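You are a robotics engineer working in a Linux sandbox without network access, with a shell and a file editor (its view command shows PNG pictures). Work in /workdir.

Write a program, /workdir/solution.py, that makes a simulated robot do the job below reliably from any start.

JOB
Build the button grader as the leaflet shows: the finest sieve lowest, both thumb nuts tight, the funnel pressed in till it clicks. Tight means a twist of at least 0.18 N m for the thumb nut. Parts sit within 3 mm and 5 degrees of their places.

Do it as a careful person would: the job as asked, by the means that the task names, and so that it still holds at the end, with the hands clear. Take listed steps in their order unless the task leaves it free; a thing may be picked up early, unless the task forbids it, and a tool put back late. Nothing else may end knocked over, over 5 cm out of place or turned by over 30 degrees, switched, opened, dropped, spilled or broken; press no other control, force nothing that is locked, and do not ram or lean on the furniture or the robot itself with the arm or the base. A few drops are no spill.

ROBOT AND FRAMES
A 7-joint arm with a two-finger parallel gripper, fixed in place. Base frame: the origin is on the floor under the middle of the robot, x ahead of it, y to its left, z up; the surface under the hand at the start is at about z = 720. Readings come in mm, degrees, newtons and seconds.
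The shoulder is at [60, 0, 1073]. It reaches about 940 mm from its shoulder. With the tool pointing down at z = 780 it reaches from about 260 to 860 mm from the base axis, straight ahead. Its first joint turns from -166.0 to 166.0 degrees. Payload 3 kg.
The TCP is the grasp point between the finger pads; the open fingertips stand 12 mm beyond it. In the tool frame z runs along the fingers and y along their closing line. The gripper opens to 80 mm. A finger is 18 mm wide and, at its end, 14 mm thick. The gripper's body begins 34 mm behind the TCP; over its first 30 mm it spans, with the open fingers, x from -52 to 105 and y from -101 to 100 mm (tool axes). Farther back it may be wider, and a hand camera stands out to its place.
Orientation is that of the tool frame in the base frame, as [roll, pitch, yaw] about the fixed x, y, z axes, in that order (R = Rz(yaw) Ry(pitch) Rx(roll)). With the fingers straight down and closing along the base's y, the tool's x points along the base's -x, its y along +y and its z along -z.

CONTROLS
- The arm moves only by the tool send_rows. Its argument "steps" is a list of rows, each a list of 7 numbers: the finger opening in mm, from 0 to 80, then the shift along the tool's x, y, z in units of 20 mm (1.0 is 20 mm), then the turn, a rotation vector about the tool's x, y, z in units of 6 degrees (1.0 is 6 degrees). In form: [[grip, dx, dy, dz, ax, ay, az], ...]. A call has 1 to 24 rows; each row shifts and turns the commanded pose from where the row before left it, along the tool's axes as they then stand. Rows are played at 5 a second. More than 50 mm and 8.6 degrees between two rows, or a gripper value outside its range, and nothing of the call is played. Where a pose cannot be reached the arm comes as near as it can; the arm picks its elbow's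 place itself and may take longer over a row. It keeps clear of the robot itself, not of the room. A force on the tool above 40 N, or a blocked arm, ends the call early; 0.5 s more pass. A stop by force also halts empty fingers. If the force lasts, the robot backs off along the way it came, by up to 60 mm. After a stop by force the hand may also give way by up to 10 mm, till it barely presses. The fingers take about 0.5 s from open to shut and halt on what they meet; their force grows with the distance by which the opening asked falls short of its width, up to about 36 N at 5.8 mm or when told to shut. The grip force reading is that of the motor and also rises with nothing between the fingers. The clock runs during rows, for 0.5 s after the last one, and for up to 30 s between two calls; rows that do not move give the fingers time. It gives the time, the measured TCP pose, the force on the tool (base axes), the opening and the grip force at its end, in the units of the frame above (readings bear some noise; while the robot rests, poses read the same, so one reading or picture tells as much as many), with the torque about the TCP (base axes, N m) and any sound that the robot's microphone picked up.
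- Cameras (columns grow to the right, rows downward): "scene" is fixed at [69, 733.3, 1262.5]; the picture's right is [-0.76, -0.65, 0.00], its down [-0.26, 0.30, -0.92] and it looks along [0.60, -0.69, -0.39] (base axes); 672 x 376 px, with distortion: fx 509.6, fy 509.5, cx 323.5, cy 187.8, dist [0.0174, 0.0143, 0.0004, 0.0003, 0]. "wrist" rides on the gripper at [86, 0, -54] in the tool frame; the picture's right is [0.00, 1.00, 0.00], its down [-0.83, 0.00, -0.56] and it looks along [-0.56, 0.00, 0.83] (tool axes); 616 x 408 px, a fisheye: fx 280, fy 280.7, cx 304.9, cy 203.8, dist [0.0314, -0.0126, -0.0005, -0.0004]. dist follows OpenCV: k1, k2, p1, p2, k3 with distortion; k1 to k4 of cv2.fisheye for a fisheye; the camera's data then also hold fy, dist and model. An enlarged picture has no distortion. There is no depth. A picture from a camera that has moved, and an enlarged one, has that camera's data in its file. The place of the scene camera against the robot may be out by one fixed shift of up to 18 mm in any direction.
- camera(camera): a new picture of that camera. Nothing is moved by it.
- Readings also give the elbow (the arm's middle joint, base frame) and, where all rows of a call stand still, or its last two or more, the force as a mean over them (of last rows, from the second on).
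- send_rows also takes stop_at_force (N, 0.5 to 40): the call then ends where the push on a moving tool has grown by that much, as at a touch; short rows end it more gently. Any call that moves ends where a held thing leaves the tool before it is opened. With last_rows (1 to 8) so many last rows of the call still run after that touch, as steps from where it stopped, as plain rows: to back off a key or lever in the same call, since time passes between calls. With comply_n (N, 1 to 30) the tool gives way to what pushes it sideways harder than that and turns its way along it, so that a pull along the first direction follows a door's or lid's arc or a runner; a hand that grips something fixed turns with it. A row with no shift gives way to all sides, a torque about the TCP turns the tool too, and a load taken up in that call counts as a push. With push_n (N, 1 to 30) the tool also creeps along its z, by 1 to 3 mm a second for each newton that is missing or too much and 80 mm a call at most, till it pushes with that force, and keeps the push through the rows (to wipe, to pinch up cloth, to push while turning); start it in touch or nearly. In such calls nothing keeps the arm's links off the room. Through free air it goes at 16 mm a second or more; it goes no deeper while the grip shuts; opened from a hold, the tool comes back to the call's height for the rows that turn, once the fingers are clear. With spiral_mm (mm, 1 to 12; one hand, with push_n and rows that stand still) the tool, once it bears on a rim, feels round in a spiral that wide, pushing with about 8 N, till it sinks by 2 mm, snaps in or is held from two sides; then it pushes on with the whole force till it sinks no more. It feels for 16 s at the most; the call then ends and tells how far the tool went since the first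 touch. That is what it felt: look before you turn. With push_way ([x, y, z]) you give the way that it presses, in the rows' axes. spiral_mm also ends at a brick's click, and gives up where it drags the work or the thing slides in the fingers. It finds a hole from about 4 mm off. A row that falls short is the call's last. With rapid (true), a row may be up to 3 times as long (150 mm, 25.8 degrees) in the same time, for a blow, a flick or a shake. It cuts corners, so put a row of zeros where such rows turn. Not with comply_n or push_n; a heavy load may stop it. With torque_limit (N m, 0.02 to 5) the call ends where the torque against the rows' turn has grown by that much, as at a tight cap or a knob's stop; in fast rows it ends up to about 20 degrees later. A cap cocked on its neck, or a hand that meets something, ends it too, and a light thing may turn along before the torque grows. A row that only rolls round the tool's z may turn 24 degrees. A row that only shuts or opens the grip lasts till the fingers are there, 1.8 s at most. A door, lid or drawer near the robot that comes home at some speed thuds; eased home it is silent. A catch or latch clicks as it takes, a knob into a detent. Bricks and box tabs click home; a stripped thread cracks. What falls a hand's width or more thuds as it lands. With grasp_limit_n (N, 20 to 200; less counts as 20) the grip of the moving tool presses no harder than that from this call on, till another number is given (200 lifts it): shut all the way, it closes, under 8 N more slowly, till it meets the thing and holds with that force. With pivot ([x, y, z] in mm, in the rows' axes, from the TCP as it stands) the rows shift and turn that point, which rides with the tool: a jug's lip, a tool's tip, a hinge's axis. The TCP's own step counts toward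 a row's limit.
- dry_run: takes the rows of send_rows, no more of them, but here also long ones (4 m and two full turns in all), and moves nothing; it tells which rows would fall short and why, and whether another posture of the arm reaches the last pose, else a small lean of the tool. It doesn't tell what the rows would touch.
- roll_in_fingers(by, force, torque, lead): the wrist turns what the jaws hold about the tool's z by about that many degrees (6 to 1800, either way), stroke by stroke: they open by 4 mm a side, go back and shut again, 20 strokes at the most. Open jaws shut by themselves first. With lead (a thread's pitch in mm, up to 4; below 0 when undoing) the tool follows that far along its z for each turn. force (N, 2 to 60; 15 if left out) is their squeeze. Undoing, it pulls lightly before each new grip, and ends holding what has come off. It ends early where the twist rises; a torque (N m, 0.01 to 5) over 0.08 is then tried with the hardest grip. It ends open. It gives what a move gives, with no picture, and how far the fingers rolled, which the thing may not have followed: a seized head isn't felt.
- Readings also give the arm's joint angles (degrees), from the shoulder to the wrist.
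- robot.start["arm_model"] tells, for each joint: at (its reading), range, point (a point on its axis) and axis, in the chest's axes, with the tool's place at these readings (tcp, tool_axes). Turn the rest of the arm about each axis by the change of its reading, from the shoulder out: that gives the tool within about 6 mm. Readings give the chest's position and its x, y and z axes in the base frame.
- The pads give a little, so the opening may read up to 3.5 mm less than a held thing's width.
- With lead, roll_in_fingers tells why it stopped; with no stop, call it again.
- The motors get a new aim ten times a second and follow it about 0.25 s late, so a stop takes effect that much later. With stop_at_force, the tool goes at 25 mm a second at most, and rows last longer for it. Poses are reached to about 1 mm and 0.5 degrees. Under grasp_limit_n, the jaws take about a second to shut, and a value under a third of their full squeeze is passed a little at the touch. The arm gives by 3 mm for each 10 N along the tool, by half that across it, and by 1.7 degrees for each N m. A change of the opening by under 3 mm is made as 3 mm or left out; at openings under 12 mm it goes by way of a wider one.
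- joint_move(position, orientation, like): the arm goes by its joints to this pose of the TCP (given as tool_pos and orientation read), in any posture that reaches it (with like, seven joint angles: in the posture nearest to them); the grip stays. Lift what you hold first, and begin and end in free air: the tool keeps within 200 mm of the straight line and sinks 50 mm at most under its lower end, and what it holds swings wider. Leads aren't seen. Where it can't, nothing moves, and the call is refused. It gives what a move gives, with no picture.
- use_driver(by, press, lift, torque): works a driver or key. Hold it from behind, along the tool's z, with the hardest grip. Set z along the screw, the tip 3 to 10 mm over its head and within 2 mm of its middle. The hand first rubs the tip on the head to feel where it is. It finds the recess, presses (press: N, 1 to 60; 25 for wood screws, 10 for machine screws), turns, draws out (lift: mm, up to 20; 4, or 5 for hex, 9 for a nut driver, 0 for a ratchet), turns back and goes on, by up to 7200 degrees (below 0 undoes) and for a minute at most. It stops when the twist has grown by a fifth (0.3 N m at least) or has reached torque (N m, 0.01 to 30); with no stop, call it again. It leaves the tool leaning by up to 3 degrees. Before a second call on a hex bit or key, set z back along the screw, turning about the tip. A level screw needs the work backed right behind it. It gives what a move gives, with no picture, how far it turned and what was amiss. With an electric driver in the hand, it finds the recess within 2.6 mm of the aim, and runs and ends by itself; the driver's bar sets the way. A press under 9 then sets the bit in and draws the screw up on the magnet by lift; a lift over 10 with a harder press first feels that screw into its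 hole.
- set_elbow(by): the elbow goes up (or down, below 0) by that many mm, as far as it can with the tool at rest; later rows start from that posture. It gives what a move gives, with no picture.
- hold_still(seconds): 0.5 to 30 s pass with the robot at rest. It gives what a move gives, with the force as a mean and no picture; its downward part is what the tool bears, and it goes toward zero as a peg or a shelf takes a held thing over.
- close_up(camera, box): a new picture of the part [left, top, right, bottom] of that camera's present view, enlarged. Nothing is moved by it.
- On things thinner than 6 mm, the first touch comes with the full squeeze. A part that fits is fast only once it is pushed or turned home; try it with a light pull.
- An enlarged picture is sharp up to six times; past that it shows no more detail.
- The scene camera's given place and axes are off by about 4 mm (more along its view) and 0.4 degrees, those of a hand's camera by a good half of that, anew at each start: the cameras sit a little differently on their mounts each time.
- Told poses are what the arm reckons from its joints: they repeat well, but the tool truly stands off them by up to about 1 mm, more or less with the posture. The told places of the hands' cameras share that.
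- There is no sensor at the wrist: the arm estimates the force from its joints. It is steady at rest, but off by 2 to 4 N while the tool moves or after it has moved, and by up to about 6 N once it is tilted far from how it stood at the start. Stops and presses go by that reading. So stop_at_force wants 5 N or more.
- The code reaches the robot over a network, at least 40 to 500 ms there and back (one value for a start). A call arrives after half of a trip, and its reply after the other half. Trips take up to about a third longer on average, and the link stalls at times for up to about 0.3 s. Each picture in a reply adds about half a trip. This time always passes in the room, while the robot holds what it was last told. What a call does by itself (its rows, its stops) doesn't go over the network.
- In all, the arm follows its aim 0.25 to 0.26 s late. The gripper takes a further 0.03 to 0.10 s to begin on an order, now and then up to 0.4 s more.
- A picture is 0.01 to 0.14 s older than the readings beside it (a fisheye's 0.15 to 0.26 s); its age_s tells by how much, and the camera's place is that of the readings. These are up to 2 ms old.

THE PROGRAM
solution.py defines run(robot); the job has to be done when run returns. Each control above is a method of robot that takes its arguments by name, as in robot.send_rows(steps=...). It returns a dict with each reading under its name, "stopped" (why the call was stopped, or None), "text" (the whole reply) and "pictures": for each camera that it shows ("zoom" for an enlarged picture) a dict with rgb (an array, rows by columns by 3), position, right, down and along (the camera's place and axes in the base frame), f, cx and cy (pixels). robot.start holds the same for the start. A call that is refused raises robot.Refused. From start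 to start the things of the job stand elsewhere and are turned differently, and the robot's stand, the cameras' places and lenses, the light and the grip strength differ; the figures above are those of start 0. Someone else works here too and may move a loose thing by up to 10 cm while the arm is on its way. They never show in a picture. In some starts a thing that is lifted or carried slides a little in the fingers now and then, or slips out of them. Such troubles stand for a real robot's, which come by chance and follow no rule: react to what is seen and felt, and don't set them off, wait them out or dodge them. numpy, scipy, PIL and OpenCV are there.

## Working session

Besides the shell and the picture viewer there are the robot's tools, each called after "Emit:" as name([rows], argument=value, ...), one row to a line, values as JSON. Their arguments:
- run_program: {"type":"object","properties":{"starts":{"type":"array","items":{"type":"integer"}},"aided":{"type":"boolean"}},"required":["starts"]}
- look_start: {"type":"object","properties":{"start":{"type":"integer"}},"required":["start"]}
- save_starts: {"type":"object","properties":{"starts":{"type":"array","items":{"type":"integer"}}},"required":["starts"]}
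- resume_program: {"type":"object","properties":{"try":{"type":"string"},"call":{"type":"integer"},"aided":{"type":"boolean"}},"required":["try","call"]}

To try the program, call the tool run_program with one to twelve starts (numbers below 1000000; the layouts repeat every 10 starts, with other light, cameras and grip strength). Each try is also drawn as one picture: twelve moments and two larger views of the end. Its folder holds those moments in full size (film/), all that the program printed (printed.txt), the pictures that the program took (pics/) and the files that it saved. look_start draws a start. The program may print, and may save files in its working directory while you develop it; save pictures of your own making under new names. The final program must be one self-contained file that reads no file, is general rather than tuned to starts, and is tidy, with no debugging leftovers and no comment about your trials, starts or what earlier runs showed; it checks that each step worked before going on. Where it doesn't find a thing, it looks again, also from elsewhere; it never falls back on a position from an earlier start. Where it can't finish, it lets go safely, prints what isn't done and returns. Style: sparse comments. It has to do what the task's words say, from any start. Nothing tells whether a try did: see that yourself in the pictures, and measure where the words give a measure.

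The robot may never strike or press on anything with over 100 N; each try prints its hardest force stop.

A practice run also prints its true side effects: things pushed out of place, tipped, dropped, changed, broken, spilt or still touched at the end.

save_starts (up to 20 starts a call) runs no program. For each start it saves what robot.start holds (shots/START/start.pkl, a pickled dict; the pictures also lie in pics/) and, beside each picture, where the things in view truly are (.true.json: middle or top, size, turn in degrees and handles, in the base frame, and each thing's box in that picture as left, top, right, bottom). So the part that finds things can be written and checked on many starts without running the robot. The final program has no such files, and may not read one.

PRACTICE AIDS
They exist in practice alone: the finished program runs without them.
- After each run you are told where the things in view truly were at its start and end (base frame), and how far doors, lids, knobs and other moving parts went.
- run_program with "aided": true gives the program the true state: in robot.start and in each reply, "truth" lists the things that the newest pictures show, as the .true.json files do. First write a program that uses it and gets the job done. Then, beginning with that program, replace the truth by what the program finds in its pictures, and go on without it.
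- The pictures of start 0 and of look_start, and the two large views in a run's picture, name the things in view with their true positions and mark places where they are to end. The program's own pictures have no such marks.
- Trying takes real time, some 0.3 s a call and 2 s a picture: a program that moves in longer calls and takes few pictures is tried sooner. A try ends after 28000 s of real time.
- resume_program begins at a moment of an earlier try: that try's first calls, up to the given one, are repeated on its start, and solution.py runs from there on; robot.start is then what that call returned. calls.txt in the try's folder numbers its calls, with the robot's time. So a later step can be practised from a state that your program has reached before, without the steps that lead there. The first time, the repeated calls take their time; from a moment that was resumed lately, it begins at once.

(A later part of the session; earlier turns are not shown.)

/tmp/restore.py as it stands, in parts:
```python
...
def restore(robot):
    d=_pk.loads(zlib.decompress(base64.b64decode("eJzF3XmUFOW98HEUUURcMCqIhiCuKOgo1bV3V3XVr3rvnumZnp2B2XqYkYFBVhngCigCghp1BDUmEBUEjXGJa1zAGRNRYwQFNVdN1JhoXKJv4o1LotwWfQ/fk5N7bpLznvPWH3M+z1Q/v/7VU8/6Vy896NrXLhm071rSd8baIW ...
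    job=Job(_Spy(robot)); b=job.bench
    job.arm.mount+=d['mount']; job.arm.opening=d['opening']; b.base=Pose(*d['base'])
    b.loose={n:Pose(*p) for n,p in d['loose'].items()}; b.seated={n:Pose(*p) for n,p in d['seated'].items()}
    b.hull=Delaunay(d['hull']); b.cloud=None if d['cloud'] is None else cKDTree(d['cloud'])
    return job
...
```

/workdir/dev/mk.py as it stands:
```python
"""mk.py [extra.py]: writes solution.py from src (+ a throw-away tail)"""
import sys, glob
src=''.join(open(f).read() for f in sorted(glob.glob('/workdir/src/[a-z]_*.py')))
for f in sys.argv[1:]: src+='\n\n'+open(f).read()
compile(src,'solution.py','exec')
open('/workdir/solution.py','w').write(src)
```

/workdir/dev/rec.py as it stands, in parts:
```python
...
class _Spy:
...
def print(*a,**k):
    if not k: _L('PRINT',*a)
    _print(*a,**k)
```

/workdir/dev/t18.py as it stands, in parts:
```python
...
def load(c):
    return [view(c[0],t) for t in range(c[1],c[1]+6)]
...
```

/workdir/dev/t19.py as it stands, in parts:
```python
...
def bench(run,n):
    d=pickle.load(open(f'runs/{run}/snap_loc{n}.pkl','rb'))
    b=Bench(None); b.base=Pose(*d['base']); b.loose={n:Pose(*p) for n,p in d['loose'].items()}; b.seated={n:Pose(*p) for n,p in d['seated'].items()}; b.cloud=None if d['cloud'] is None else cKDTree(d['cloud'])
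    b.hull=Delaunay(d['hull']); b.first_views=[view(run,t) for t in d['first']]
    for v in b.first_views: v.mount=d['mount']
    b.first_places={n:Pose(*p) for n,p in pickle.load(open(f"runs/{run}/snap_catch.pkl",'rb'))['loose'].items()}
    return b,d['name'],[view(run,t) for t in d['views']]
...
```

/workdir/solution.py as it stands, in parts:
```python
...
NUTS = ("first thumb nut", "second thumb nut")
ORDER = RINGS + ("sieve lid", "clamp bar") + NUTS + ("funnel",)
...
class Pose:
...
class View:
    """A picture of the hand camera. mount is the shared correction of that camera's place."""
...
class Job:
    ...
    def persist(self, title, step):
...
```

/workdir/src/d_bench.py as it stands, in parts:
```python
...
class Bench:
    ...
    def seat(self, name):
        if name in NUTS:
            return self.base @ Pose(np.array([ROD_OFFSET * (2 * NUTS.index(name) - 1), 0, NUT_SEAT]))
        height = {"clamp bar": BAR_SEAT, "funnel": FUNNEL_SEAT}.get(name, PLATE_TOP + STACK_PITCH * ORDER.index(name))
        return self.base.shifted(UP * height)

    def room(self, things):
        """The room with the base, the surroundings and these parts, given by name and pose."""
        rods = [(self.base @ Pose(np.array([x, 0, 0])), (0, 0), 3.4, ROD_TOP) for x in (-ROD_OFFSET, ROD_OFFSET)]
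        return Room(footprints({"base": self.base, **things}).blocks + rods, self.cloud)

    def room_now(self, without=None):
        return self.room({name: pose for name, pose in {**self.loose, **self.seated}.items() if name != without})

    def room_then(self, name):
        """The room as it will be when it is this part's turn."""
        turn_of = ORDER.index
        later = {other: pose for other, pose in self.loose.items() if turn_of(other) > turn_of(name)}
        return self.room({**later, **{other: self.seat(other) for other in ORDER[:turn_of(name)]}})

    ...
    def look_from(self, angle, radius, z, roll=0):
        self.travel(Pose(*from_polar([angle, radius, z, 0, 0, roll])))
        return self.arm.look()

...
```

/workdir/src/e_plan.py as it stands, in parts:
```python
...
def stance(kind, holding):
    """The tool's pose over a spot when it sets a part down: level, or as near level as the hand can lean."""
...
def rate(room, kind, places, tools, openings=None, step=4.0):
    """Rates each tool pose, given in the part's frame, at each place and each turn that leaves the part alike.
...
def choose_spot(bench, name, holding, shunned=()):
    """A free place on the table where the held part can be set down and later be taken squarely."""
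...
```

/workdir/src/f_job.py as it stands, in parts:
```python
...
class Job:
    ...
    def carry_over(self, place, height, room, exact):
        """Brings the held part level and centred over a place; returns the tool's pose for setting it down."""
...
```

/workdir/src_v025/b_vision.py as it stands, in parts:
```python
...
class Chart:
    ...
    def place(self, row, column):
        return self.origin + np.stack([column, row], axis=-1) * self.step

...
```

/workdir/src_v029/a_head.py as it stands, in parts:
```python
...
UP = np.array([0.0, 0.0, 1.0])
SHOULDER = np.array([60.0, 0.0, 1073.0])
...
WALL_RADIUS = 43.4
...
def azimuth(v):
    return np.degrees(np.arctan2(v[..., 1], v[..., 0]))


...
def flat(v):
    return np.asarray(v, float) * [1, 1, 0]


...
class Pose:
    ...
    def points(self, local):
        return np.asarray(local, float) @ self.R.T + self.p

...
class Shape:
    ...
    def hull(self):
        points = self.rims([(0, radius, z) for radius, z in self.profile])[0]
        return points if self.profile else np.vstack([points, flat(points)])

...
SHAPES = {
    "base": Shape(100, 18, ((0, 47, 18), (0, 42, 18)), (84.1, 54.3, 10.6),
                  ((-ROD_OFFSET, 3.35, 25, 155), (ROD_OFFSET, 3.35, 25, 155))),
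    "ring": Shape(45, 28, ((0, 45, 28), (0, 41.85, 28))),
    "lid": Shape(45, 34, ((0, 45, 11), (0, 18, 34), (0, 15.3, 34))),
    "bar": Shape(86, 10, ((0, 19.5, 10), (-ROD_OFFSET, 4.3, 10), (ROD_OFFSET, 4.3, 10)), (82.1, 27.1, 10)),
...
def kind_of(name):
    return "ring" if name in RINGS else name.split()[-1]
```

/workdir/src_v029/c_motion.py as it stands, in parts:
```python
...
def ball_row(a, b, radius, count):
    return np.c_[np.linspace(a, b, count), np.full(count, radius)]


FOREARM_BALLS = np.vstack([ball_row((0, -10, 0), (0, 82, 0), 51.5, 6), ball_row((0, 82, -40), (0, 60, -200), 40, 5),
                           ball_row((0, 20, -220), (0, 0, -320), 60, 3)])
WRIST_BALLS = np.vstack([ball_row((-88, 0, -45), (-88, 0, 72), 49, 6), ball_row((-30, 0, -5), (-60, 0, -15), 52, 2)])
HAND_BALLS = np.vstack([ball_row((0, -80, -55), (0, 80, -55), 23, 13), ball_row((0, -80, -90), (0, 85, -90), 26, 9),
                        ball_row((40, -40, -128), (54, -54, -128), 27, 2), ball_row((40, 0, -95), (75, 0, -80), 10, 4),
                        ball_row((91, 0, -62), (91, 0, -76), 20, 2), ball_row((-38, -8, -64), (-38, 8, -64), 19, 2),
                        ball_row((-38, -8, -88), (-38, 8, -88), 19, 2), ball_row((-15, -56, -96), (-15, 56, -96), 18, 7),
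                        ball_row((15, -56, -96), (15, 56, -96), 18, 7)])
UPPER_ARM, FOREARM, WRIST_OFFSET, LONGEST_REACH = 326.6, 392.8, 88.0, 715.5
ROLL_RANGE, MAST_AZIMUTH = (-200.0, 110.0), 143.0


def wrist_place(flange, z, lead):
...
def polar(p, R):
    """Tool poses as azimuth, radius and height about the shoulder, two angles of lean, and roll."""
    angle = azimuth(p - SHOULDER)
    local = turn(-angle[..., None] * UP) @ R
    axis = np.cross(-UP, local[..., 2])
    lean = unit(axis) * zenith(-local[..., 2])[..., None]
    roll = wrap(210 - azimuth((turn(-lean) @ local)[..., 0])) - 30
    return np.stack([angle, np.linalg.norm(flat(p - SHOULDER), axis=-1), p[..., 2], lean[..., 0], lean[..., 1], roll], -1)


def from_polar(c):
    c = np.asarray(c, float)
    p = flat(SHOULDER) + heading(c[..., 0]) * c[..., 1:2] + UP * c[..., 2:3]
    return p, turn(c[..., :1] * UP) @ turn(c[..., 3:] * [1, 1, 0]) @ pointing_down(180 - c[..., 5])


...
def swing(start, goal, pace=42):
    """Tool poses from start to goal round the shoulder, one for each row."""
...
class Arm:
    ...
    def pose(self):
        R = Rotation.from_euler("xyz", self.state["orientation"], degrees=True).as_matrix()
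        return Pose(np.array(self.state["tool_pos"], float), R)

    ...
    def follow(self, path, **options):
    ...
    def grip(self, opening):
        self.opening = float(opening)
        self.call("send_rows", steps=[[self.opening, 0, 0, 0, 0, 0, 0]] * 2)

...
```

Emit:
run_program(starts=[70,74], aided=true)

```text
start 70: the program ran to its end; ended at 1246 s after 475 calls; force stops 0; side effects: none; picture: runs/030_start70/film.png
truly, at the start (base frame, mm): catch pan middle [799.0, 272.0, 734.0], turned -90.0 degrees; blue sieve middle [566.0, -15.0, 734.0], turned 178.0 degrees; green sieve middle [498.0, 150.0, 734.0], turned -178.0 degrees; yellow sieve middle [765.0, -236.0, 734.0], turned 99.0 degrees; orange sieve middle [589.0, 264.0, 734.0], turned -88.0 degrees; red sieve middle [693.0, -58.0, 734.0], turned -159.0 degrees; sieve lid middle [700.0, 393.0, 737.0], turned 105.0 degrees; clamp bar middle [820.0, 114.0, 725.0], turned -89.0 degrees; thumb nut middle [811.0, -72.0, 727.0], turned -84.0 degrees; thumb nut middle [625.0, 168.0, 727.0], turned 87.0 degrees; funnel middle [486.0, -185.0, 741.0], turned 29.0 degrees
truly, at the end (base frame, mm): catch pan middle [696.0, 110.0, 746.0], turned -5.0 degrees; blue sieve middle [696.0, 110.0, 768.0], turned 123.0 degrees; green sieve middle [695.0, 110.0, 790.0], turned 106.0 degrees; yellow sieve middle [695.0, 109.0, 812.0], turned 51.0 degrees; orange sieve middle [696.0, 109.0, 834.0], turned 172.0 degrees; red sieve middle [696.0, 110.0, 856.0], turned -159.0 degrees; sieve lid middle [696.0, 110.0, 881.0], turned 83.0 degrees; clamp bar middle [696.0, 109.0, 882.0], turned -90.0 degrees; thumb nut middle [695.0, 178.0, 894.0], turned -81.0 degrees; thumb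 nut middle [695.0, 42.0, 894.0], turned 43.0 degrees; funnel middle [696.0, 110.0, 906.0], turned 63.0 degrees; leaflet middle [986.0, 50.0, 853.0], turned -93.0 degrees
truly, parts that move: top chest drawer slides from 0 (shut) to 313 (open) mm: 0 at the start, 0 to 0 on the way, 0 at the end
orange sieve: it slipped out of the fingers
The grader is built.

start 74: the program ran to its end; ended at 1180 s after 461 calls; force stops 0; side effects: none; picture: runs/030_start74/film.png
truly, at the start (base frame, mm): catch pan middle [230.0, 718.0, 734.0], turned 179.0 degrees; blue sieve middle [458.0, 745.0, 734.0], turned 4.0 degrees; green sieve middle [88.0, 597.0, 734.0], turned -93.0 degrees; yellow sieve middle [682.0, 484.0, 734.0], turned -121.0 degrees; orange sieve middle [206.0, 528.0, 734.0], turned -5.0 degrees; red sieve middle [622.0, 635.0, 734.0], turned -48.0 degrees; sieve lid middle [98.0, 764.0, 737.0], turned 28.0 degrees; clamp bar middle [362.0, 478.0, 725.0], turned 125.0 degrees; thumb nut middle [263.0, 804.0, 727.0], turned -142.0 degrees; thumb nut middle [501.0, 624.0, 727.0], turned 121.0 degrees; funnel middle [558.0, 504.0, 741.0], turned -170.0 degrees
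truly, at the end (base frame, mm): catch pan middle [391.0, 645.0, 746.0], turned 166.0 degrees; blue sieve middle [391.0, 645.0, 768.0], turned -134.0 degrees; green sieve middle [391.0, 645.0, 790.0], turned -149.0 degrees; yellow sieve middle [391.0, 646.0, 812.0], turned -127.0 degrees; orange sieve middle [391.0, 646.0, 834.0], turned -48.0 degrees; red sieve middle [391.0, 646.0, 856.0], turned 21.0 degrees; sieve lid middle [391.0, 646.0, 881.0], turned 2.0 degrees; clamp bar middle [391.0, 645.0, 882.0], turned 0.0 degrees; thumb nut middle [458.0, 645.0, 894.0], turned 164.0 degrees; thumb nut middle [322.0, 645.0, 894.0], turned 116.0 degrees; funnel middle [391.0, 646.0, 906.0], turned 166.0 degrees; leaflet middle [390.0, 941.0, 853.0], turned 0.0 degrees
funnel: it is not where it was
The grader is built.
```

```bash
cd /workdir && cat > dev/res2.py <<'E'
"""res2.py RUN LOCN : solution = src + rec + go on after a slip, from snap_locN"""
import sys,subprocess,base64,zlib,pickle,cv2,numpy as np
run,n=sys.argv[1:3]
d=pickle.load(open(f'/workdir/runs/{run}/snap_loc{n}.pkl','rb'))
d['places']=pickle.load(open(f'/workdir/runs/{run}/snap_catch.pkl','rb'))['loose']
V=[]
for t in d['first']:
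    v=pickle.load(open(f'/workdir/runs/{run}/v{t:03d}.pkl','rb')); v['pictures']['w']['rgb']=cv2.imencode('.jpg',v['pictures']['w']['rgb'],[1,93])[1]; V.append(v)
d['V']=V
b=base64.b64encode(zlib.compress(pickle.dumps(d))).decode()
open('/tmp/restore.py','w').write(f'''
import base64,zlib
def run(robot):
    d=_pk.loads(zlib.decompress(base64.b64decode("{b}")))
    job=Job(_Spy(robot)); b=job.bench
    job.arm.mount+=d['mount']; job.arm.opening=0.; b.base=Pose(*d['base'])
    b.loose={{n:Pose(*p) for n,p in d['loose'].items()}}; b.seated={{n:Pose(*p) for n,p in d['seated'].items()}}
    b.hull=Delaunay(d['hull']); b.cloud=None if d['cloud'] is None else cKDTree(d['cloud'])
    b.first_places={{n:Pose(*p) for n,p in d['places'].items()}}
    for v in d['V']:
        w=v['pictures']['w']; w['rgb']=cv2.imdecode(w['rgb'],1)
        b.first_views.append(View(w,Pose(np.array(v['tool_pos']),Rotation.from_euler('xyz',v['orientation'],degrees=True).as_matrix()),v['gripper_width'],job.arm.mount))
    job.held=job.last_taken=d['name']; b.loose.pop(d['name'],None)
    for name in ORDER:
        if name not in b.seated:
            job.persist(name,partial(job.install,name))
            if name==NUTS[-1]: job.persist('t',job.tighten)
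    print('done')
''')
subprocess.run(['python','/workdir/dev/mk.py','/workdir/dev/rec.py','/tmp/restore.py'],check=True)
E
grep -n " 801.4 s" runs/029_start70/calls.txt; grep -n " 1202.3 s" runs/029_start74/calls.txt; python dev/res2.py 029_start70 0; ls -la solution.py
```

```text
359:359 801.4 s send_rows
455:455 1202.3 s send_rows
-rw-r--r-- 1 agent agent 966547 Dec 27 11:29 solution.py
```

Emit:
resume_program(try="029_start70", call=359, aided=true)

```text
start 70: the program ran to its end; ended at 1728 s after 335 calls; force stops 0; side effects: none; picture: runs/031_start70/film.png
truly, at the start (base frame, mm): catch pan middle [799.0, 272.0, 734.0], turned -90.0 degrees; blue sieve middle [566.0, -15.0, 734.0], turned 178.0 degrees; green sieve middle [498.0, 150.0, 734.0], turned -178.0 degrees; yellow sieve middle [765.0, -236.0, 734.0], turned 99.0 degrees; orange sieve middle [589.0, 264.0, 734.0], turned -88.0 degrees; red sieve middle [693.0, -58.0, 734.0], turned -159.0 degrees; sieve lid middle [700.0, 393.0, 737.0], turned 105.0 degrees; clamp bar middle [820.0, 114.0, 725.0], turned -89.0 degrees; thumb nut middle [811.0, -72.0, 727.0], turned -84.0 degrees; thumb nut middle [625.0, 168.0, 727.0], turned 87.0 degrees; funnel middle [486.0, -185.0, 741.0], turned 29.0 degrees
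truly, at the end (base frame, mm): catch pan middle [695.0, 109.0, 746.0], turned -2.0 degrees; blue sieve middle [695.0, 109.0, 768.0], turned 121.0 degrees; green sieve middle [695.0, 109.0, 790.0], turned 108.0 degrees; yellow sieve middle [695.0, 109.0, 812.0], turned 50.0 degrees; orange sieve middle [695.0, 109.0, 834.0], turned 177.0 degrees; red sieve middle [696.0, 109.0, 856.0], turned -160.0 degrees; sieve lid middle [696.0, 108.0, 881.0], turned 83.0 degrees; clamp bar middle [695.0, 109.0, 882.0], turned 90.0 degrees; thumb nut middle [695.0, 178.0, 894.0], turned 15.0 degrees; thumb nut middle [695.0, 42.0, 894.0], turned 25.0 degrees; funnel middle [696.0, 108.0, 906.0], turned 63.0 degrees; leaflet middle [987.0, 50.0, 853.0], turned -93.0 degrees
truly, parts that move: top chest drawer slides from 0 (shut) to 313 (open) mm: 0 at the start, 0 to 0 on the way, 0 at the end
second thumb nut: it is nowhere to be seen
second thumb nut: it slipped out of the fingers
done
```

```bash
cd /workdir && grep -n "examine\|^LOCATED\|^PRINT\|best_turn\|^set_aside" runs/031_start70/log.txt | sed 's/array//g; s/np.float64//g' | cut -c1-170 | head -32; python dev/res2.py 029_start74 1; ls runs/029_start74/snap_loc*
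```

```text
1:PRINT second thumb nut: it is nowhere to be seen
34:  examine [851.9 -69.7 720. ] v 21 0.53 (([857.2, -69. , 733.1]), 90) truth [([857.0, -69.0, 733.0], 90), ([695.0, 42.0, 894.0], 0)]
35:LOCATED second thumb nut ([857.2, -69.0, 733.1], 90) 29s
37:  best_turn spare 12 place [852.1 -73.8 733.2] grip [ 6.1 -0.   0.1] tilt 119 world 29 roll -50
55:set_aside 
56:  best_turn spare 11 place [677.8 -68.1 720. ] grip [ 0.1 -0.  19.2] tilt 30 world 30 roll -44
101:  examine [677.9 -65.2 720. ] v 41 0.56 (([682.2, -61.4, 733.2]), 90) truth [([682.0, -61.0, 733.0], 90), ([695.0, 42.0, 894.0], 0)]
102:LOCATED second thumb nut ([682.2, -61.4, 733.2], 90) 33s
104:  best_turn spare 18 place [676.7 -65.8 733.2] grip [ 7.  -0.   6.8] tilt 91 world 1 roll -44
118:PRINT second thumb nut: it slipped out of the fingers
151:  examine [683.9 -74.2 720. ] v 59 0.57 (([689.4, -70.6, 733.2]), 90) truth [([689.0, -70.0, 733.0], 90), ([695.0, 42.0, 894.0], 0)]
152:LOCATED second thumb nut ([689.4, -70.6, 733.2], 90) 29s
154:  best_turn spare 16 place [683.8 -74.9 733.2] grip [ 7.  -0.   8.2] tilt 84 world 15 roll -45
167:set_aside 
168:  best_turn spare 10 place [653.8 -68.1 720. ] grip [-2.5 -0.  18.7] tilt 30 world 30 roll -1
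201:  examine [645.8 -68.6 720. ] v 74 0.64 (([647. , -67.9, 727.4]), 3) truth [([647.0, -68.0, 727.0], 0), ([695.0, 42.0, 894.0], 0)]
202:LOCATED second thumb nut ([647.0, -67.9, 727.4], 3) 29s
204:  best_turn spare 18 place [647.3 -67.8 720. ] grip [ 0.  0. 15.] tilt 0 world 0 roll 47
218:  best_turn spare 18 place [695.3 177.5 892. ] grip [ 0.  0. 15.] tilt 0 world 0 roll 20
245:  best_turn spare 18 place [695.3 177.5 886.5] grip [ 0.   0.  16.5] tilt 0 world 0 roll 20
253:  best_turn spare 18 place [695.1  41.5 886.5] grip [ 0.   0.  16.5] tilt 0 world 0 roll 20
261:  best_turn spare 18 place [695.3 177.5 886.5] grip [ 0.   0.  16.5] tilt 0 world 0 roll 20
268:  best_turn spare 18 place [ 485.8 -187.3  720. ] grip [ 0.  0. 38.] tilt 0 world 0 roll 20
282:  best_turn spare 18 place [695.2 109.5 885. ] grip [ 0.  0. 38.] tilt 0 world 0 roll 20
302:PRINT done
runs/029_start74/snap_loc0.pkl
runs/029_start74/snap_loc1.pkl
runs/029_start74/snap_loc2.pkl
runs/029_start74/snap_loc3.pkl
runs/029_start74/snap_loc4.pkl
runs/029_start74/snap_loc5.pkl
runs/029_start74/snap_loc6.pkl
```

Emit:
resume_program(try="029_start74", call=455, aided=true)

```text
start 74: the program ran to its end; ended at 1507 s after 137 calls; force stops 0; side effects: none; picture: runs/032_start74/film.png
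truly, at the start (base frame, mm): catch pan middle [230.0, 718.0, 734.0], turned 179.0 degrees; blue sieve middle [458.0, 745.0, 734.0], turned 4.0 degrees; green sieve middle [88.0, 597.0, 734.0], turned -93.0 degrees; yellow sieve middle [682.0, 484.0, 734.0], turned -121.0 degrees; orange sieve middle [206.0, 528.0, 734.0], turned -5.0 degrees; red sieve middle [622.0, 635.0, 734.0], turned -48.0 degrees; sieve lid middle [98.0, 764.0, 737.0], turned 28.0 degrees; clamp bar middle [362.0, 478.0, 725.0], turned 125.0 degrees; thumb nut middle [263.0, 804.0, 727.0], turned -142.0 degrees; thumb nut middle [501.0, 624.0, 727.0], turned 121.0 degrees; funnel middle [558.0, 504.0, 741.0], turned -170.0 degrees
truly, at the end (base frame, mm): catch pan middle [391.0, 645.0, 746.0], turned 166.0 degrees; blue sieve middle [391.0, 645.0, 768.0], turned -138.0 degrees; green sieve middle [391.0, 645.0, 790.0], turned -146.0 degrees; yellow sieve middle [392.0, 645.0, 812.0], turned -127.0 degrees; orange sieve middle [392.0, 644.0, 834.0], turned -42.0 degrees; red sieve middle [392.0, 645.0, 856.0], turned 21.0 degrees; sieve lid middle [392.0, 644.0, 881.0], turned 2.0 degrees; clamp bar middle [391.0, 645.0, 882.0], turned 0.0 degrees; thumb nut middle [458.0, 645.0, 894.0], turned 154.0 degrees; thumb nut middle [322.0, 645.0, 894.0], turned -116.0 degrees; funnel middle [392.0, 644.0, 906.0], turned -92.0 degrees; leaflet middle [390.0, 941.0, 853.0], turned 0.0 degrees
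funnel: it is nowhere to be seen
done
```

```bash
cd /workdir && python dev/mk.py && (python -m pyflakes solution.py 2>&1 | head); awk 'length>120{print FILENAME":"FNR": "length": "$0}' src/*.py; python - <<'E'
import ast,re,collections
s=open('/workdir/solution.py').read(); t=ast.parse(s)
names=[n.name for n in ast.walk(t) if isinstance(n,(ast.FunctionDef,ast.ClassDef))]+[x.id for n in t.body if isinstance(n,ast.Assign) for g in n.targets for x in ast.walk(g) if isinstance(x,ast.Name)]+[a.asname or a.name for n in t.body if isinstance(n,(ast.Import,ast.ImportFrom)) for a in n.names]
print([n for n in names if len(re.findall(r'\b'+n+r'\b',s))<2], len(s.splitlines()))
E
```

```text
python3.13: No module named pyflakes
src/c_motion.py:15: 121:                         ball_row((-38, -8, -88), (-38, 8, -88), 19, 2), ball_row((-15, -56, -96), (-15, 56, -96), 18, 7),
src/c_motion.py:57: 122:     return np.stack([angle, np.linalg.norm(flat(p - SHOULDER), axis=-1), p[..., 2], lean[..., 0], lean[..., 1], roll], -1)
src/c_motion.py:226: 126:                 self.follow([Pose(*pose) for pose in zip(*swing(self.pose, Pose(*from_polar([angle, radius, z, 0, 0, 90]))))])
src/d_bench.py:117: 125:         pairs = [[self.look_from(min(angle + side, 100) + step, 600, 1050) for step in (-2.5, 2.5)] for side in (-24, 0, 24)]
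src/d_bench.py:130: 123:         tops = np.array([np.median(points[cell.ravel() == i], axis=0) for i in np.flatnonzero(counts >= 2)]).reshape(-1, 3)
src/d_bench.py:140: 126:                   [(-40, 500, 1070, 0), (-12, 700, 1010, -80), (0, 740, 1010, -175), (12, 700, 1010, 80), (40, 500, 1070, 0)]]
src/d_bench.py:206: 122:         known = [pose.points(UP * SHAPES[kind_of(other)].height) for other, pose in {**self.loose, **self.seated}.items()]
src/e_plan.py:19: 123:     "ring": Handling(18, 5.5, (21, 31), (2.5, 1, 3, 3, 5, 0), range(-40, 41, 10), (0, 8, 16), (WALL_RADIUS, -WALL_RADIUS)),
src/e_plan.py:21: 132:     "bar": Handling(62, 53.1, (13.8,), (3, 0.7, 2, 1.5, 4, 1), range(-35, 36, 7), (0, -4, 4), (0,), range(-72, 73, 12), (0, -9, 9)),
src/e_plan.py:78: 121:     p = np.array([place.p for place in places])[:, None, None] + np.einsum("ayij,tj->atyi", turned, [t.p for t in tools])
src/e_plan.py:108: 123:         spare = np.minimum(spare, rate(bench.room({}), kind, [bench.seat(name)], [grip.holding for grip in options])[0][0])
src/e_plan.py:117: 122:     grid = np.stack(np.meshgrid(*map(np.arange, bench.hull.min_bound, bench.hull.max_bound, (24, 24))), -1).reshape(-1, 2)
src/e_plan.py:125: 137:     spare = np.minimum(rate(now, kind, spots, [holding], step=30.0)[0], rate(bench.room_then(name), kind, spots, [square], step=30.0)[0])
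src/f_job.py:103: 121:             self.spots_tried.append(choose_spot(self.bench, name, stance(kind_of(name), self.holding), self.spots_tried))
['run', '__matmul__'] 1384
```

```bash
cd /workdir && python - <<'E'
def sub(f,a,b):
    s=open(f).read(); assert s.count(a)==1,(f,a,s.count(a)); open(f,'w').write(s.replace(a,b))
s=open('src/c_motion.py').read()
i,j=s.index('FOREARM_BALLS ='),s.index('UPPER_ARM,')
s=s[:i]+'''FOREARM_BALLS = np.vstack([
    ball_row((0, -10, 0), (0, 82, 0), 51.5, 6), ball_row((0, 82, -40), (0, 60, -200), 40, 5),
    ball_row((0, 20, -220), (0, 0, -320), 60, 3)])
WRIST_BALLS = np.vstack([
    ball_row((-88, 0, -45), (-88, 0, 72), 49, 6), ball_row((-30, 0, -5), (-60, 0, -15), 52, 2)])
HAND_BALLS = np.vstack([
    ball_row((0, -80, -55), (0, 80, -55), 23, 13), ball_row((0, -80, -90), (0, 85, -90), 26, 9),
    ball_row((40, -40, -128), (54, -54, -128), 27, 2), ball_row((40, 0, -95), (75, 0, -80), 10, 4),
    ball_row((91, 0, -62), (91, 0, -76), 20, 2), ball_row((-38, -8, -64), (-38, 8, -64), 19, 2),
    ball_row((-38, -8, -88), (-38, 8, -88), 19, 2), ball_row((-15, -56, -96), (-15, 56, -96), 18, 7),
    ball_row((15, -56, -96), (15, 56, -96), 18, 7)])
'''+s[j:]
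open('src/c_motion.py','w').write(s)
sub('src/c_motion.py','''    angle = azimuth(p - SHOULDER)
''','''    angle, radius = azimuth(p - SHOULDER), np.linalg.norm(flat(p - SHOULDER), axis=-1)
''')
sub('src/c_motion.py','np.stack([angle, np.linalg.norm(flat(p - SHOULDER), axis=-1), p[..., 2], lean[..., 0], lean[..., 1], roll], -1)','np.stack([angle, radius, p[..., 2], lean[..., 0], lean[..., 1], roll], axis=-1)')
sub('src/c_motion.py','''                self.follow([Pose(*pose) for pose in zip(*swing(self.pose, Pose(*from_polar([angle, radius, z, 0, 0, 90]))))])
''','''                path = swing(self.pose, Pose(*from_polar([angle, radius, z, 0, 0, 90])))
                self.follow([Pose(*pose) for pose in zip(*path)])
''')
sub('src/d_bench.py','''        pairs = [[self.look_from(min(angle + side, 100) + step, 600, 1050) for step in (-2.5, 2.5)] for side in (-24, 0, 24)]
''','''        pairs = [[self.look_from(min(angle + side, 100) + step, 600, 1050) for step in (-2.5, 2.5)]
                 for side in (-24, 0, 24)]
''')
sub('src/d_bench.py','''        tops = np.array([np.median(points[cell.ravel() == i], axis=0) for i in np.flatnonzero(counts >= 2)]).reshape(-1, 3)
''','''        tops = np.reshape([np.median(points[cell.ravel() == i], axis=0) for i in np.flatnonzero(counts >= 2)], (-1, 3))
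''')
sub('src/d_bench.py','''(0, 740, 1010, -175), (12, 700, 1010, 80), (40, 500, 1070, 0)]]''','''(0, 740, 1010, -175),
                   (12, 700, 1010, 80), (40, 500, 1070, 0)]]''')
sub('src/d_bench.py','''        known = [pose.points(UP * SHAPES[kind_of(other)].height) for other, pose in {**self.loose, **self.seated}.items()]
        known = cKDTree([self.base.p + UP * SHAPES["base"].height, *known])
''','''        others = {"base": self.base, **self.loose, **self.seated}
        known = cKDTree([pose.points(UP * SHAPES[kind_of(other)].height) for other, pose in others.items()])
''')
sub('src/e_plan.py','''range(-40, 41, 10), (0, 8, 16), (WALL_RADIUS, -WALL_RADIUS)),''','''range(-40, 41, 10),
                     leans=(0, 8, 16), walls=(WALL_RADIUS, -WALL_RADIUS)),''')
sub('src/e_plan.py','''range(-35, 36, 7), (0, -4, 4), (0,), range(-72, 73, 12), (0, -9, 9)),''','''range(-35, 36, 7),
                    leans=(0, -4, 4), offsets=range(-72, 73, 12), slides=(0, -9, 9)),''')
sub('src/e_plan.py','''    p = np.array([place.p for place in places])[:, None, None] + np.einsum("ayij,tj->atyi", turned, [t.p for t in tools])
    R = turned[:, None] @ np.array([t.R for t in tools])[None, :, None]
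''','''    p = np.array([place.p for place in places])[:, None, None]
    p = p + np.einsum("ayij,tj->atyi", turned, [tool.p for tool in tools])
    R = turned[:, None] @ np.array([tool.R for tool in tools])[None, :, None]
''')
sub('src/e_plan.py','''        spare = np.minimum(spare, rate(bench.room({}), kind, [bench.seat(name)], [grip.holding for grip in options])[0][0])
''','''        at_seat = rate(bench.room({}), kind, [bench.seat(name)], [grip.holding for grip in options])[0][0]
        spare = np.minimum(spare, at_seat)
''')
sub('src/e_plan.py','''    grid = np.stack(np.meshgrid(*map(np.arange, bench.hull.min_bound, bench.hull.max_bound, (24, 24))), -1).reshape(-1, 2)
''','''    grid = np.array(list(product(*map(np.arange, bench.hull.min_bound, bench.hull.max_bound, (24, 24)))))
''')
sub('src/e_plan.py','''    spare = np.minimum(rate(now, kind, spots, [holding], step=30.0)[0], rate(bench.room_then(name), kind, spots, [square], step=30.0)[0])
''','''    spare = np.minimum(rate(now, kind, spots, [holding], step=30.0)[0],
                       rate(bench.room_then(name), kind, spots, [square], step=30.0)[0])
''')
sub('src/f_job.py','''            self.spots_tried.append(choose_spot(self.bench, name, stance(kind_of(name), self.holding), self.spots_tried))
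            tool = self.carry_over(self.spots_tried[-1], 25, self.bench.room_now(), exact=False)
''','''            spot = choose_spot(self.bench, name, stance(kind_of(name), self.holding), self.spots_tried)
            self.spots_tried.append(spot)
            tool = self.carry_over(spot, 25, self.bench.room_now(), exact=False)
''')
E
awk 'length>120{print FILENAME":"FNR": "length}' src/*.py; python dev/t19.py | sed -n '1p;3p;15p'; cp -r src src_v033; python dev/mk.py dev/rec.py
```

```text
[(850, -68), (367, -411), (626, 164), (281, -411), (1135, -177), (226, 518)]
tilt 90 az 43: spare 13 rel 119 world 30 | down lean 30 residual 89 spare 11 r 622
tilt 64 az 27: spare 17 rel 56 world 10 | down lean 44 residual 12 spare 7 r 620
```

Emit:
run_program(starts=[80,81,82,83,84,85,86,87,88,89], aided=true)

```text
start 80: the program ran to its end; ended at 1325 s after 530 calls; force stops 0; side effects: none; picture: runs/033_start80/film.png
truly, at the start (base frame, mm): catch pan middle [799.0, 272.0, 734.0], turned -90.0 degrees; blue sieve middle [566.0, -15.0, 734.0], turned 178.0 degrees; green sieve middle [498.0, 150.0, 734.0], turned -178.0 degrees; yellow sieve middle [765.0, -236.0, 734.0], turned 99.0 degrees; orange sieve middle [589.0, 264.0, 734.0], turned -88.0 degrees; red sieve middle [693.0, -58.0, 734.0], turned -159.0 degrees; sieve lid middle [700.0, 393.0, 737.0], turned 105.0 degrees; clamp bar middle [820.0, 114.0, 725.0], turned -89.0 degrees; thumb nut middle [811.0, -72.0, 727.0], turned -84.0 degrees; thumb nut middle [625.0, 168.0, 727.0], turned 87.0 degrees; funnel middle [486.0, -185.0, 741.0], turned 29.0 degrees
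truly, at the end (base frame, mm): catch pan middle [696.0, 110.0, 746.0], turned -77.0 degrees; blue sieve middle [695.0, 110.0, 768.0], turned 122.0 degrees; green sieve middle [695.0, 110.0, 790.0], turned 104.0 degrees; yellow sieve middle [695.0, 110.0, 812.0], turned 50.0 degrees; orange sieve middle [695.0, 110.0, 834.0], turned 174.0 degrees; red sieve middle [696.0, 110.0, 856.0], turned -159.0 degrees; sieve lid middle [696.0, 110.0, 881.0], turned 83.0 degrees; clamp bar middle [695.0, 109.0, 882.0], turned -90.0 degrees; thumb nut middle [695.0, 178.0, 894.0], turned -82.0 degrees; thumb nut middle [695.0, 42.0, 894.0], turned 44.0 degrees; funnel middle [696.0, 110.0, 906.0], turned 63.0 degrees; leaflet middle [986.0, 50.0, 853.0], turned -93.0 degrees
truly, parts that move: top chest drawer slides from 0 (shut) to 313 (open) mm: 0 at the start, 0 to 0 on the way, 0 at the end
catch pan: it is not where it was
orange sieve: it slipped out of the fingers
The grader is built.

start 81: the program ran to its end; ended at 938 s after 398 calls; force stops 0; side effects: none; picture: runs/033_start81/film.png
truly, at the start (base frame, mm): catch pan middle [540.0, -238.0, 734.0], turned -58.0 degrees; blue sieve middle [559.0, -445.0, 734.0], turned -40.0 degrees; green sieve middle [461.0, 73.0, 734.0], turned -127.0 degrees; yellow sieve middle [712.0, -529.0, 734.0], turned 73.0 degrees; orange sieve middle [465.0, -97.0, 734.0], turned -98.0 degrees; red sieve middle [687.0, -396.0, 734.0], turned -93.0 degrees; sieve lid middle [655.0, 42.0, 737.0], turned -106.0 degrees; clamp bar middle [788.0, -223.0, 725.0], turned 95.0 degrees; thumb nut middle [666.0, -55.0, 727.0], turned 5.0 degrees; thumb nut middle [742.0, -82.0, 727.0], turned -66.0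 degrees; funnel middle [500.0, -578.0, 741.0], turned -78.0 degrees; button back middle [610.0, 205.0, 744.0], turned -90.0 degrees
truly, at the end (base frame, mm): catch pan middle [645.0, -241.0, 746.0], turned -90.0 degrees; blue sieve middle [645.0, -241.0, 768.0], turned -59.0 degrees; green sieve middle [645.0, -241.0, 790.0], turned 165.0 degrees; yellow sieve middle [645.0, -240.0, 812.0], turned 72.0 degrees; orange sieve middle [645.0, -241.0, 834.0], turned -142.0 degrees; red sieve middle [645.0, -241.0, 856.0], turned -111.0 degrees; sieve lid middle [645.0, -241.0, 881.0], turned -132.0 degrees; clamp bar middle [644.0, -241.0, 882.0], turned 90.0 degrees; thumb nut middle [645.0, -308.0, 894.0], turned -31.0 degrees; thumb nut middle [645.0, -172.0, 894.0], turned -64.0 degrees; funnel middle [645.0, -241.0, 906.0], turned -48.0 degrees; leaflet middle [946.0, -221.0, 853.0], turned -91.0 degrees
truly, parts that move: top chest drawer slides from 0 (shut) to 313 (open) mm: 0 at the start, 0 to 0 on the way, 0 at the end
red sieve: it is not where it was
The grader is built.

start 82: the program ran to its end; ended at 4673 s after 1794 calls; force stops 0; side effects: none; picture: runs/033_start82/film.png
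truly, at the start (base frame, mm): catch pan middle [743.0, 315.0, 734.0], turned -84.0 degrees; blue sieve middle [524.0, -73.0, 734.0], turned 53.0 degrees; green sieve middle [422.0, 373.0, 734.0], turned 116.0 degrees; yellow sieve middle [698.0, -112.0, 734.0], turned -130.0 degrees; orange sieve middle [610.0, 378.0, 734.0], turned -64.0 degrees; red sieve middle [525.0, 152.0, 734.0], turned -105.0 degrees; sieve lid middle [775.0, 453.0, 737.0], turned -104.0 degrees; clamp bar middle [768.0, 154.0, 725.0], turned -85.0 degrees; thumb nut middle [605.0, 474.0, 727.0], turned 134.0 degrees; thumb nut middle [596.0, 57.0, 727.0], turned -74.0 degrees; funnel middle [668.0, 51.0, 741.0], turned 2.0 degrees
truly, at the end (base frame, mm): catch pan middle [645.0, 159.0, 746.0], turned -172.0 degrees; blue sieve middle [645.0, 159.0, 768.0], turned 3.0 degrees; green sieve middle [645.0, 159.0, 790.0], turned 13.0 degrees; yellow sieve middle [645.0, 159.0, 812.0], turned -178.0 degrees; orange sieve middle [645.0, 159.0, 834.0], turned -168.0 degrees; red sieve middle [645.0, 160.0, 856.0], turned -146.0 degrees; sieve lid middle [645.0, 159.0, 880.0], turned -110.0 degrees; clamp bar middle [645.0, 159.0, 882.0], turned 90.0 degrees; thumb nut middle [645.0, 92.0, 894.0], turned 73.0 degrees; thumb nut middle [660.0, 8.0, 741.0], turned -159.0 degrees; funnel middle [661.0, 7.0, 741.0], turned 39.0 degrees; leaflet middle [928.0, 108.0, 853.0], turned -92.0 degrees
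catch pan: it is not where it was
catch pan: it slipped out of the fingers
yellow sieve: it slipped out of the fingers
sieve lid: it slipped out of the fingers
second thumb nut: it is nowhere to be seen
second thumb nut: it is nowhere to be seen
second thumb nut: it is nowhere to be seen
second thumb nut: it is nowhere to be seen
second thumb nut: it is nowhere to be seen
second thumb nut: it is nowhere to be seen
second thumb nut: it is nowhere to be seen
second thumb nut: it is nowhere to be seen
giving up at: second thumb nut
Not done: fit the second thumb nut, fit the funnel, tighten the first thumb nut, tighten the second thumb nut

start 83: the program ran to its end; ended at 1073 s after 416 calls; force stops 0; side effects: none; picture: runs/033_start83/film.png
truly, at the start (base frame, mm): catch pan middle [750.0, 273.0, 734.0], turned -90.0 degrees; blue sieve middle [463.0, -9.0, 734.0], turned 47.0 degrees; green sieve middle [445.0, 291.0, 734.0], turned 96.0 degrees; yellow sieve middle [782.0, -174.0, 734.0], turned -91.0 degrees; orange sieve middle [553.0, 150.0, 734.0], turned -90.0 degrees; red sieve middle [741.0, -40.0, 734.0], turned 119.0 degrees; sieve lid middle [762.0, 383.0, 737.0], turned 88.0 degrees; clamp bar middle [824.0, 130.0, 725.0], turned -89.0 degrees; thumb nut middle [552.0, 239.0, 727.0], turned 32.0 degrees; thumb nut middle [569.0, 47.0, 727.0], turned 73.0 degrees; funnel middle [645.0, -191.0, 741.0], turned -85.0 degrees
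truly, at the end (base frame, mm): catch pan middle [696.0, 111.0, 746.0], turned -114.0 degrees; blue sieve middle [696.0, 111.0, 768.0], turned -9.0 degrees; green sieve middle [696.0, 111.0, 790.0], turned -2.0 degrees; yellow sieve middle [696.0, 111.0, 812.0], turned -144.0 degrees; orange sieve middle [695.0, 111.0, 834.0], turned -176.0 degrees; red sieve middle [695.0, 110.0, 856.0], turned -178.0 degrees; sieve lid middle [695.0, 110.0, 881.0], turned 68.0 degrees; clamp bar middle [695.0, 110.0, 881.0], turned -90.0 degrees; thumb nut middle [695.0, 42.0, 893.0], turned 0.0 degrees; thumb nut middle [695.0, 178.0, 893.0], turned 16.0 degrees; funnel middle [695.0, 110.0, 906.0], turned -58.0 degrees; leaflet middle [998.0, 105.0, 853.0], turned -90.0 degrees
The grader is built.

start 84: the program ran to its end; ended at 1192 s after 484 calls; force stops 0; side effects: none; picture: runs/033_start84/film.png
truly, at the start (base frame, mm): catch pan middle [230.0, 718.0, 734.0], turned 179.0 degrees; blue sieve middle [458.0, 745.0, 734.0], turned 4.0 degrees; green sieve middle [88.0, 597.0, 734.0], turned -93.0 degrees; yellow sieve middle [682.0, 484.0, 734.0], turned -121.0 degrees; orange sieve middle [206.0, 528.0, 734.0], turned -5.0 degrees; red sieve middle [622.0, 635.0, 734.0], turned -48.0 degrees; sieve lid middle [98.0, 764.0, 737.0], turned 28.0 degrees; clamp bar middle [362.0, 478.0, 725.0], turned 125.0 degrees; thumb nut middle [263.0, 804.0, 727.0], turned -142.0 degrees; thumb nut middle [501.0, 624.0, 727.0], turned 121.0 degrees; funnel middle [558.0, 504.0, 741.0], turned -170.0 degrees
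truly, at the end (base frame, mm): catch pan middle [390.0, 644.0, 746.0], turned 162.0 degrees; blue sieve middle [390.0, 644.0, 768.0], turned -137.0 degrees; green sieve middle [390.0, 644.0, 790.0], turned -150.0 degrees; yellow sieve middle [390.0, 645.0, 812.0], turned -128.0 degrees; orange sieve middle [390.0, 645.0, 834.0], turned -48.0 degrees; red sieve middle [390.0, 645.0, 856.0], turned 18.0 degrees; sieve lid middle [390.0, 645.0, 881.0], turned 2.0 degrees; clamp bar middle [390.0, 645.0, 881.0], turned 0.0 degrees; thumb nut middle [458.0, 645.0, 893.0], turned 130.0 degrees; thumb nut middle [322.0, 645.0, 893.0], turned 138.0 degrees; funnel middle [390.0, 645.0, 906.0], turned -153.0 degrees; leaflet middle [390.0, 941.0, 853.0], turned 0.0 degrees
red sieve: it slipped out of the fingers
The grader is built.

start 85: the program ran to its end; ended at 922 s after 399 calls; force stops 0; side effects: none; picture: runs/033_start85/film.png
truly, at the start (base frame, mm): catch pan middle [560.0, 443.0, 734.0], turned 30.0 degrees; blue sieve middle [570.0, 143.0, 734.0], turned 15.0 degrees; green sieve middle [324.0, 446.0, 734.0], turned -104.0 degrees; yellow sieve middle [884.0, 129.0, 734.0], turned -73.0 degrees; orange sieve middle [487.0, 268.0, 734.0], turned 8.0 degrees; red sieve middle [758.0, 227.0, 734.0], turned -20.0 degrees; sieve lid middle [528.0, 589.0, 737.0], turned -133.0 degrees; clamp bar middle [737.0, 412.0, 725.0], turned -48.0 degrees; thumb nut middle [384.0, 350.0, 727.0], turned -128.0 degrees; thumb nut middle [696.0, 131.0, 727.0], turned 21.0 degrees; funnel middle [733.0, -62.0, 741.0], turned 122.0 degrees
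truly, at the end (base frame, mm): catch pan middle [660.0, 322.0, 746.0], turned 19.0 degrees; blue sieve middle [661.0, 322.0, 768.0], turned -15.0 degrees; green sieve middle [661.0, 322.0, 790.0], turned -178.0 degrees; yellow sieve middle [661.0, 322.0, 812.0], turned -55.0 degrees; orange sieve middle [661.0, 322.0, 834.0], turned -39.0 degrees; red sieve middle [660.0, 322.0, 856.0], turned -45.0 degrees; sieve lid middle [661.0, 322.0, 881.0], turned -156.0 degrees; clamp bar middle [661.0, 322.0, 881.0], turned 135.0 degrees; thumb nut middle [709.0, 274.0, 893.0], turned -160.0 degrees; thumb nut middle [613.0, 370.0, 893.0], turned -21.0 degrees; funnel middle [661.0, 322.0, 906.0], turned 157.0 degrees; leaflet middle [850.0, 539.0, 853.0], turned -46.0 degrees
The grader is built.

start 86: the program ran to its end; ended at 995 s after 439 calls; force stops 1, the hardest at 40 N; side effects: none; picture: runs/033_start86/film.png
truly, at the start (base frame, mm): catch pan middle [484.0, 589.0, 734.0], turned -42.0 degrees; blue sieve middle [478.0, 259.0, 734.0], turned 125.0 degrees; green sieve middle [240.0, 556.0, 734.0], turned -122.0 degrees; yellow sieve middle [866.0, 272.0, 734.0], turned 120.0 degrees; orange sieve middle [380.0, 477.0, 734.0], turned -142.0 degrees; red sieve middle [734.0, 310.0, 734.0], turned 48.0 degrees; sieve lid middle [429.0, 720.0, 737.0], turned 60.0 degrees; clamp bar middle [646.0, 527.0, 725.0], turned -47.0 degrees; thumb nut middle [393.0, 351.0, 727.0], turned 32.0 degrees; thumb nut middle [470.0, 406.0, 727.0], turned 77.0 degrees; funnel middle [757.0, 152.0, 741.0], turned -160.0 degrees; button back middle [216.0, 718.0, 744.0], turned -45.0 degrees; button centre middle [258.0, 675.0, 725.0],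 turned -45.0 degrees; button back middle [254.0, 757.0, 744.0], turned -45.0 degrees; button centre middle [297.0, 714.0, 725.0], turned -45.0 degrees; parts rail middle [254.0, 757.0, 729.0], turned 45.0 degrees
truly, at the end (base frame, mm): catch pan middle [555.0, 427.0, 746.0], turned -59.0 degrees; blue sieve middle [555.0, 428.0, 768.0], turned 78.0 degrees; green sieve middle [555.0, 428.0, 790.0], turned 152.0 degrees; yellow sieve middle [556.0, 428.0, 812.0], turned 148.0 degrees; orange sieve middle [556.0, 428.0, 834.0], turned 148.0 degrees; red sieve middle [556.0, 428.0, 856.0], turned 25.0 degrees; sieve lid middle [556.0, 428.0, 881.0], turned 37.0 degrees; clamp bar middle [556.0, 427.0, 882.0], turned -45.0 degrees; thumb nut middle [507.0, 476.0, 894.0], turned 1.0 degrees; thumb nut middle [603.0, 380.0, 894.0], turned -24.0 degrees; funnel middle [556.0, 428.0, 906.0], turned -131.0 degrees; leaflet middle [810.0, 580.0, 853.0], turned -44.0 degrees
truly, parts that move: top chest drawer slides from 0 (shut) to 313 (open) mm: 0 at the start, 0 to 0 on the way, 0 at the end
The grader is built.

start 87: the program ran to its end; ended at 1037 s after 442 calls; force stops 0; side effects: none; picture: runs/033_start87/film.png
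truly, at the start (base frame, mm): catch pan middle [503.0, 466.0, 734.0], turned -38.0 degrees; blue sieve middle [695.0, 193.0, 734.0], turned -56.0 degrees; green sieve middle [341.0, 456.0, 734.0], turned -144.0 degrees; yellow sieve middle [854.0, 175.0, 734.0], turned -48.0 degrees; orange sieve middle [455.0, 264.0, 734.0], turned 108.0 degrees; red sieve middle [772.0, 343.0, 734.0], turned 47.0 degrees; sieve lid middle [439.0, 604.0, 737.0], turned -38.0 degrees; clamp bar middle [654.0, 510.0, 725.0], turned -25.0 degrees; thumb nut middle [582.0, 627.0, 727.0], turned -72.0 degrees; thumb nut middle [560.0, 217.0, 727.0], turned -15.0 degrees; funnel middle [736.0, 87.0, 741.0], turned -133.0 degrees
truly, at the end (base frame, mm): catch pan middle [626.0, 357.0, 746.0], turned -70.0 degrees; blue sieve middle [626.0, 357.0, 768.0], turned -89.0 degrees; green sieve middle [627.0, 357.0, 790.0], turned 148.0 degrees; yellow sieve middle [627.0, 357.0, 812.0], turned -75.0 degrees; orange sieve middle [626.0, 357.0, 834.0], turned 61.0 degrees; red sieve middle [626.0, 357.0, 856.0], turned -2.0 degrees; sieve lid middle [626.0, 357.0, 881.0], turned -63.0 degrees; clamp bar middle [626.0, 357.0, 881.0], turned -45.0 degrees; thumb nut middle [578.0, 405.0, 893.0], turned -164.0 degrees; thumb nut middle [674.0, 309.0, 893.0], turned -25.0 degrees; funnel middle [626.0, 357.0, 906.0], turned -108.0 degrees; leaflet middle [863.0, 538.0, 853.0], turned -44.0 degrees
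truly, parts that move: top chest drawer slides from 0 (shut) to 313 (open) mm: 0 at the start, 0 to 0 on the way, 0 at the end
yellow sieve: it slipped out of the fingers
The grader is built.

start 88: the program ran to its end; ended at 1052 s after 421 calls; force stops 0; side effects: none; picture: runs/033_start88/film.png
truly, at the start (base frame, mm): catch pan middle [119.0, 734.0, 734.0], turned 9.0 degrees; blue sieve middle [265.0, 542.0, 734.0], turned -21.0 degrees; green sieve middle [7.0, 559.0, 734.0], turned -76.0 degrees; yellow sieve middle [633.0, 462.0, 734.0], turned -98.0 degrees; orange sieve middle [138.0, 609.0, 734.0], turned 1.0 degrees; red sieve middle [483.0, 662.0, 734.0], turned -9.0 degrees; sieve lid middle [-9.0, 741.0, 737.0], turned -96.0 degrees; clamp bar middle [298.0, 764.0, 725.0], turned -8.0 degrees; thumb nut middle [100.0, 487.0, 727.0], turned 16.0 degrees; thumb nut middle [384.0, 538.0, 727.0], turned -177.0 degrees; funnel middle [389.0, 384.0, 741.0], turned 105.0 degrees; button centre middle [-95.0, 610.0, 725.0], turned 0.0 degrees
truly, at the end (base frame, mm): catch pan middle [290.0, 644.0, 746.0], turned 101.0 degrees; blue sieve middle [290.0, 644.0, 768.0], turned -63.0 degrees; green sieve middle [290.0, 644.0, 790.0], turned -142.0 degrees; yellow sieve middle [290.0, 644.0, 812.0], turned -108.0 degrees; orange sieve middle [290.0, 644.0, 834.0], turned -49.0 degrees; red sieve middle [289.0, 644.0, 856.0], turned -5.0 degrees; sieve lid middle [289.0, 645.0, 881.0], turned -122.0 degrees; clamp bar middle [290.0, 645.0, 881.0], turned 0.0 degrees; thumb nut middle [358.0, 645.0, 893.0], turned -78.0 degrees; thumb nut middle [222.0, 645.0, 893.0], turned 145.0 degrees; funnel middle [289.0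, 645.0, 906.0], turned 126.0 degrees; leaflet middle [318.0, 940.0, 853.0], turned -2.0 degrees
The grader is built.

start 89: the program ran to its end; ended at 1079 s after 416 calls; force stops 0; side effects: none; picture: runs/033_start89/film.png
truly, at the start (base frame, mm): catch pan middle [590.0, 201.0, 734.0], turned -85.0 degrees; blue sieve middle [596.0, 72.0, 734.0], turned -128.0 degrees; green sieve middle [529.0, 489.0, 734.0], turned 20.0 degrees; yellow sieve middle [790.0, -117.0, 734.0], turned -76.0 degrees; orange sieve middle [638.0, 353.0, 734.0], turned 12.0 degrees; red sieve middle [747.0, 72.0, 734.0], turned 131.0 degrees; sieve lid middle [738.0, 505.0, 737.0], turned -79.0 degrees; clamp bar middle [799.0, 256.0, 725.0], turned 111.0 degrees; thumb nut middle [843.0, 103.0, 727.0], turned 95.0 degrees; thumb nut middle [693.0, -63.0, 727.0], turned -53.0 degrees; funnel middle [448.0, -23.0, 741.0], turned -66.0 degrees
truly, at the end (base frame, mm): catch pan middle [695.0, 209.0, 746.0], turned -155.0 degrees; blue sieve middle [695.0, 209.0, 768.0], turned 165.0 degrees; green sieve middle [695.0, 209.0, 790.0], turned -86.0 degrees; yellow sieve middle [694.0, 210.0, 812.0], turned -135.0 degrees; orange sieve middle [695.0, 210.0, 834.0], turned -86.0 degrees; red sieve middle [695.0, 210.0, 856.0], turned -172.0 degrees; sieve lid middle [695.0, 211.0, 881.0], turned -97.0 degrees; clamp bar middle [695.0, 210.0, 881.0], turned 90.0 degrees; thumb nut middle [695.0, 142.0, 893.0], turned 72.0 degrees; thumb nut middle [695.0, 278.0, 893.0], turned -91.0 degrees; funnel middle [695.0, 211.0, 906.0], turned -44.0 degrees; leaflet middle [988.0, 133.0, 853.0], turned -92.0 degrees
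truly, parts that move: top chest drawer slides from 0 (shut) to 313 (open) mm: 0 at the start, 0 to 0 on the way, 0 at the end
The grader is built.
```

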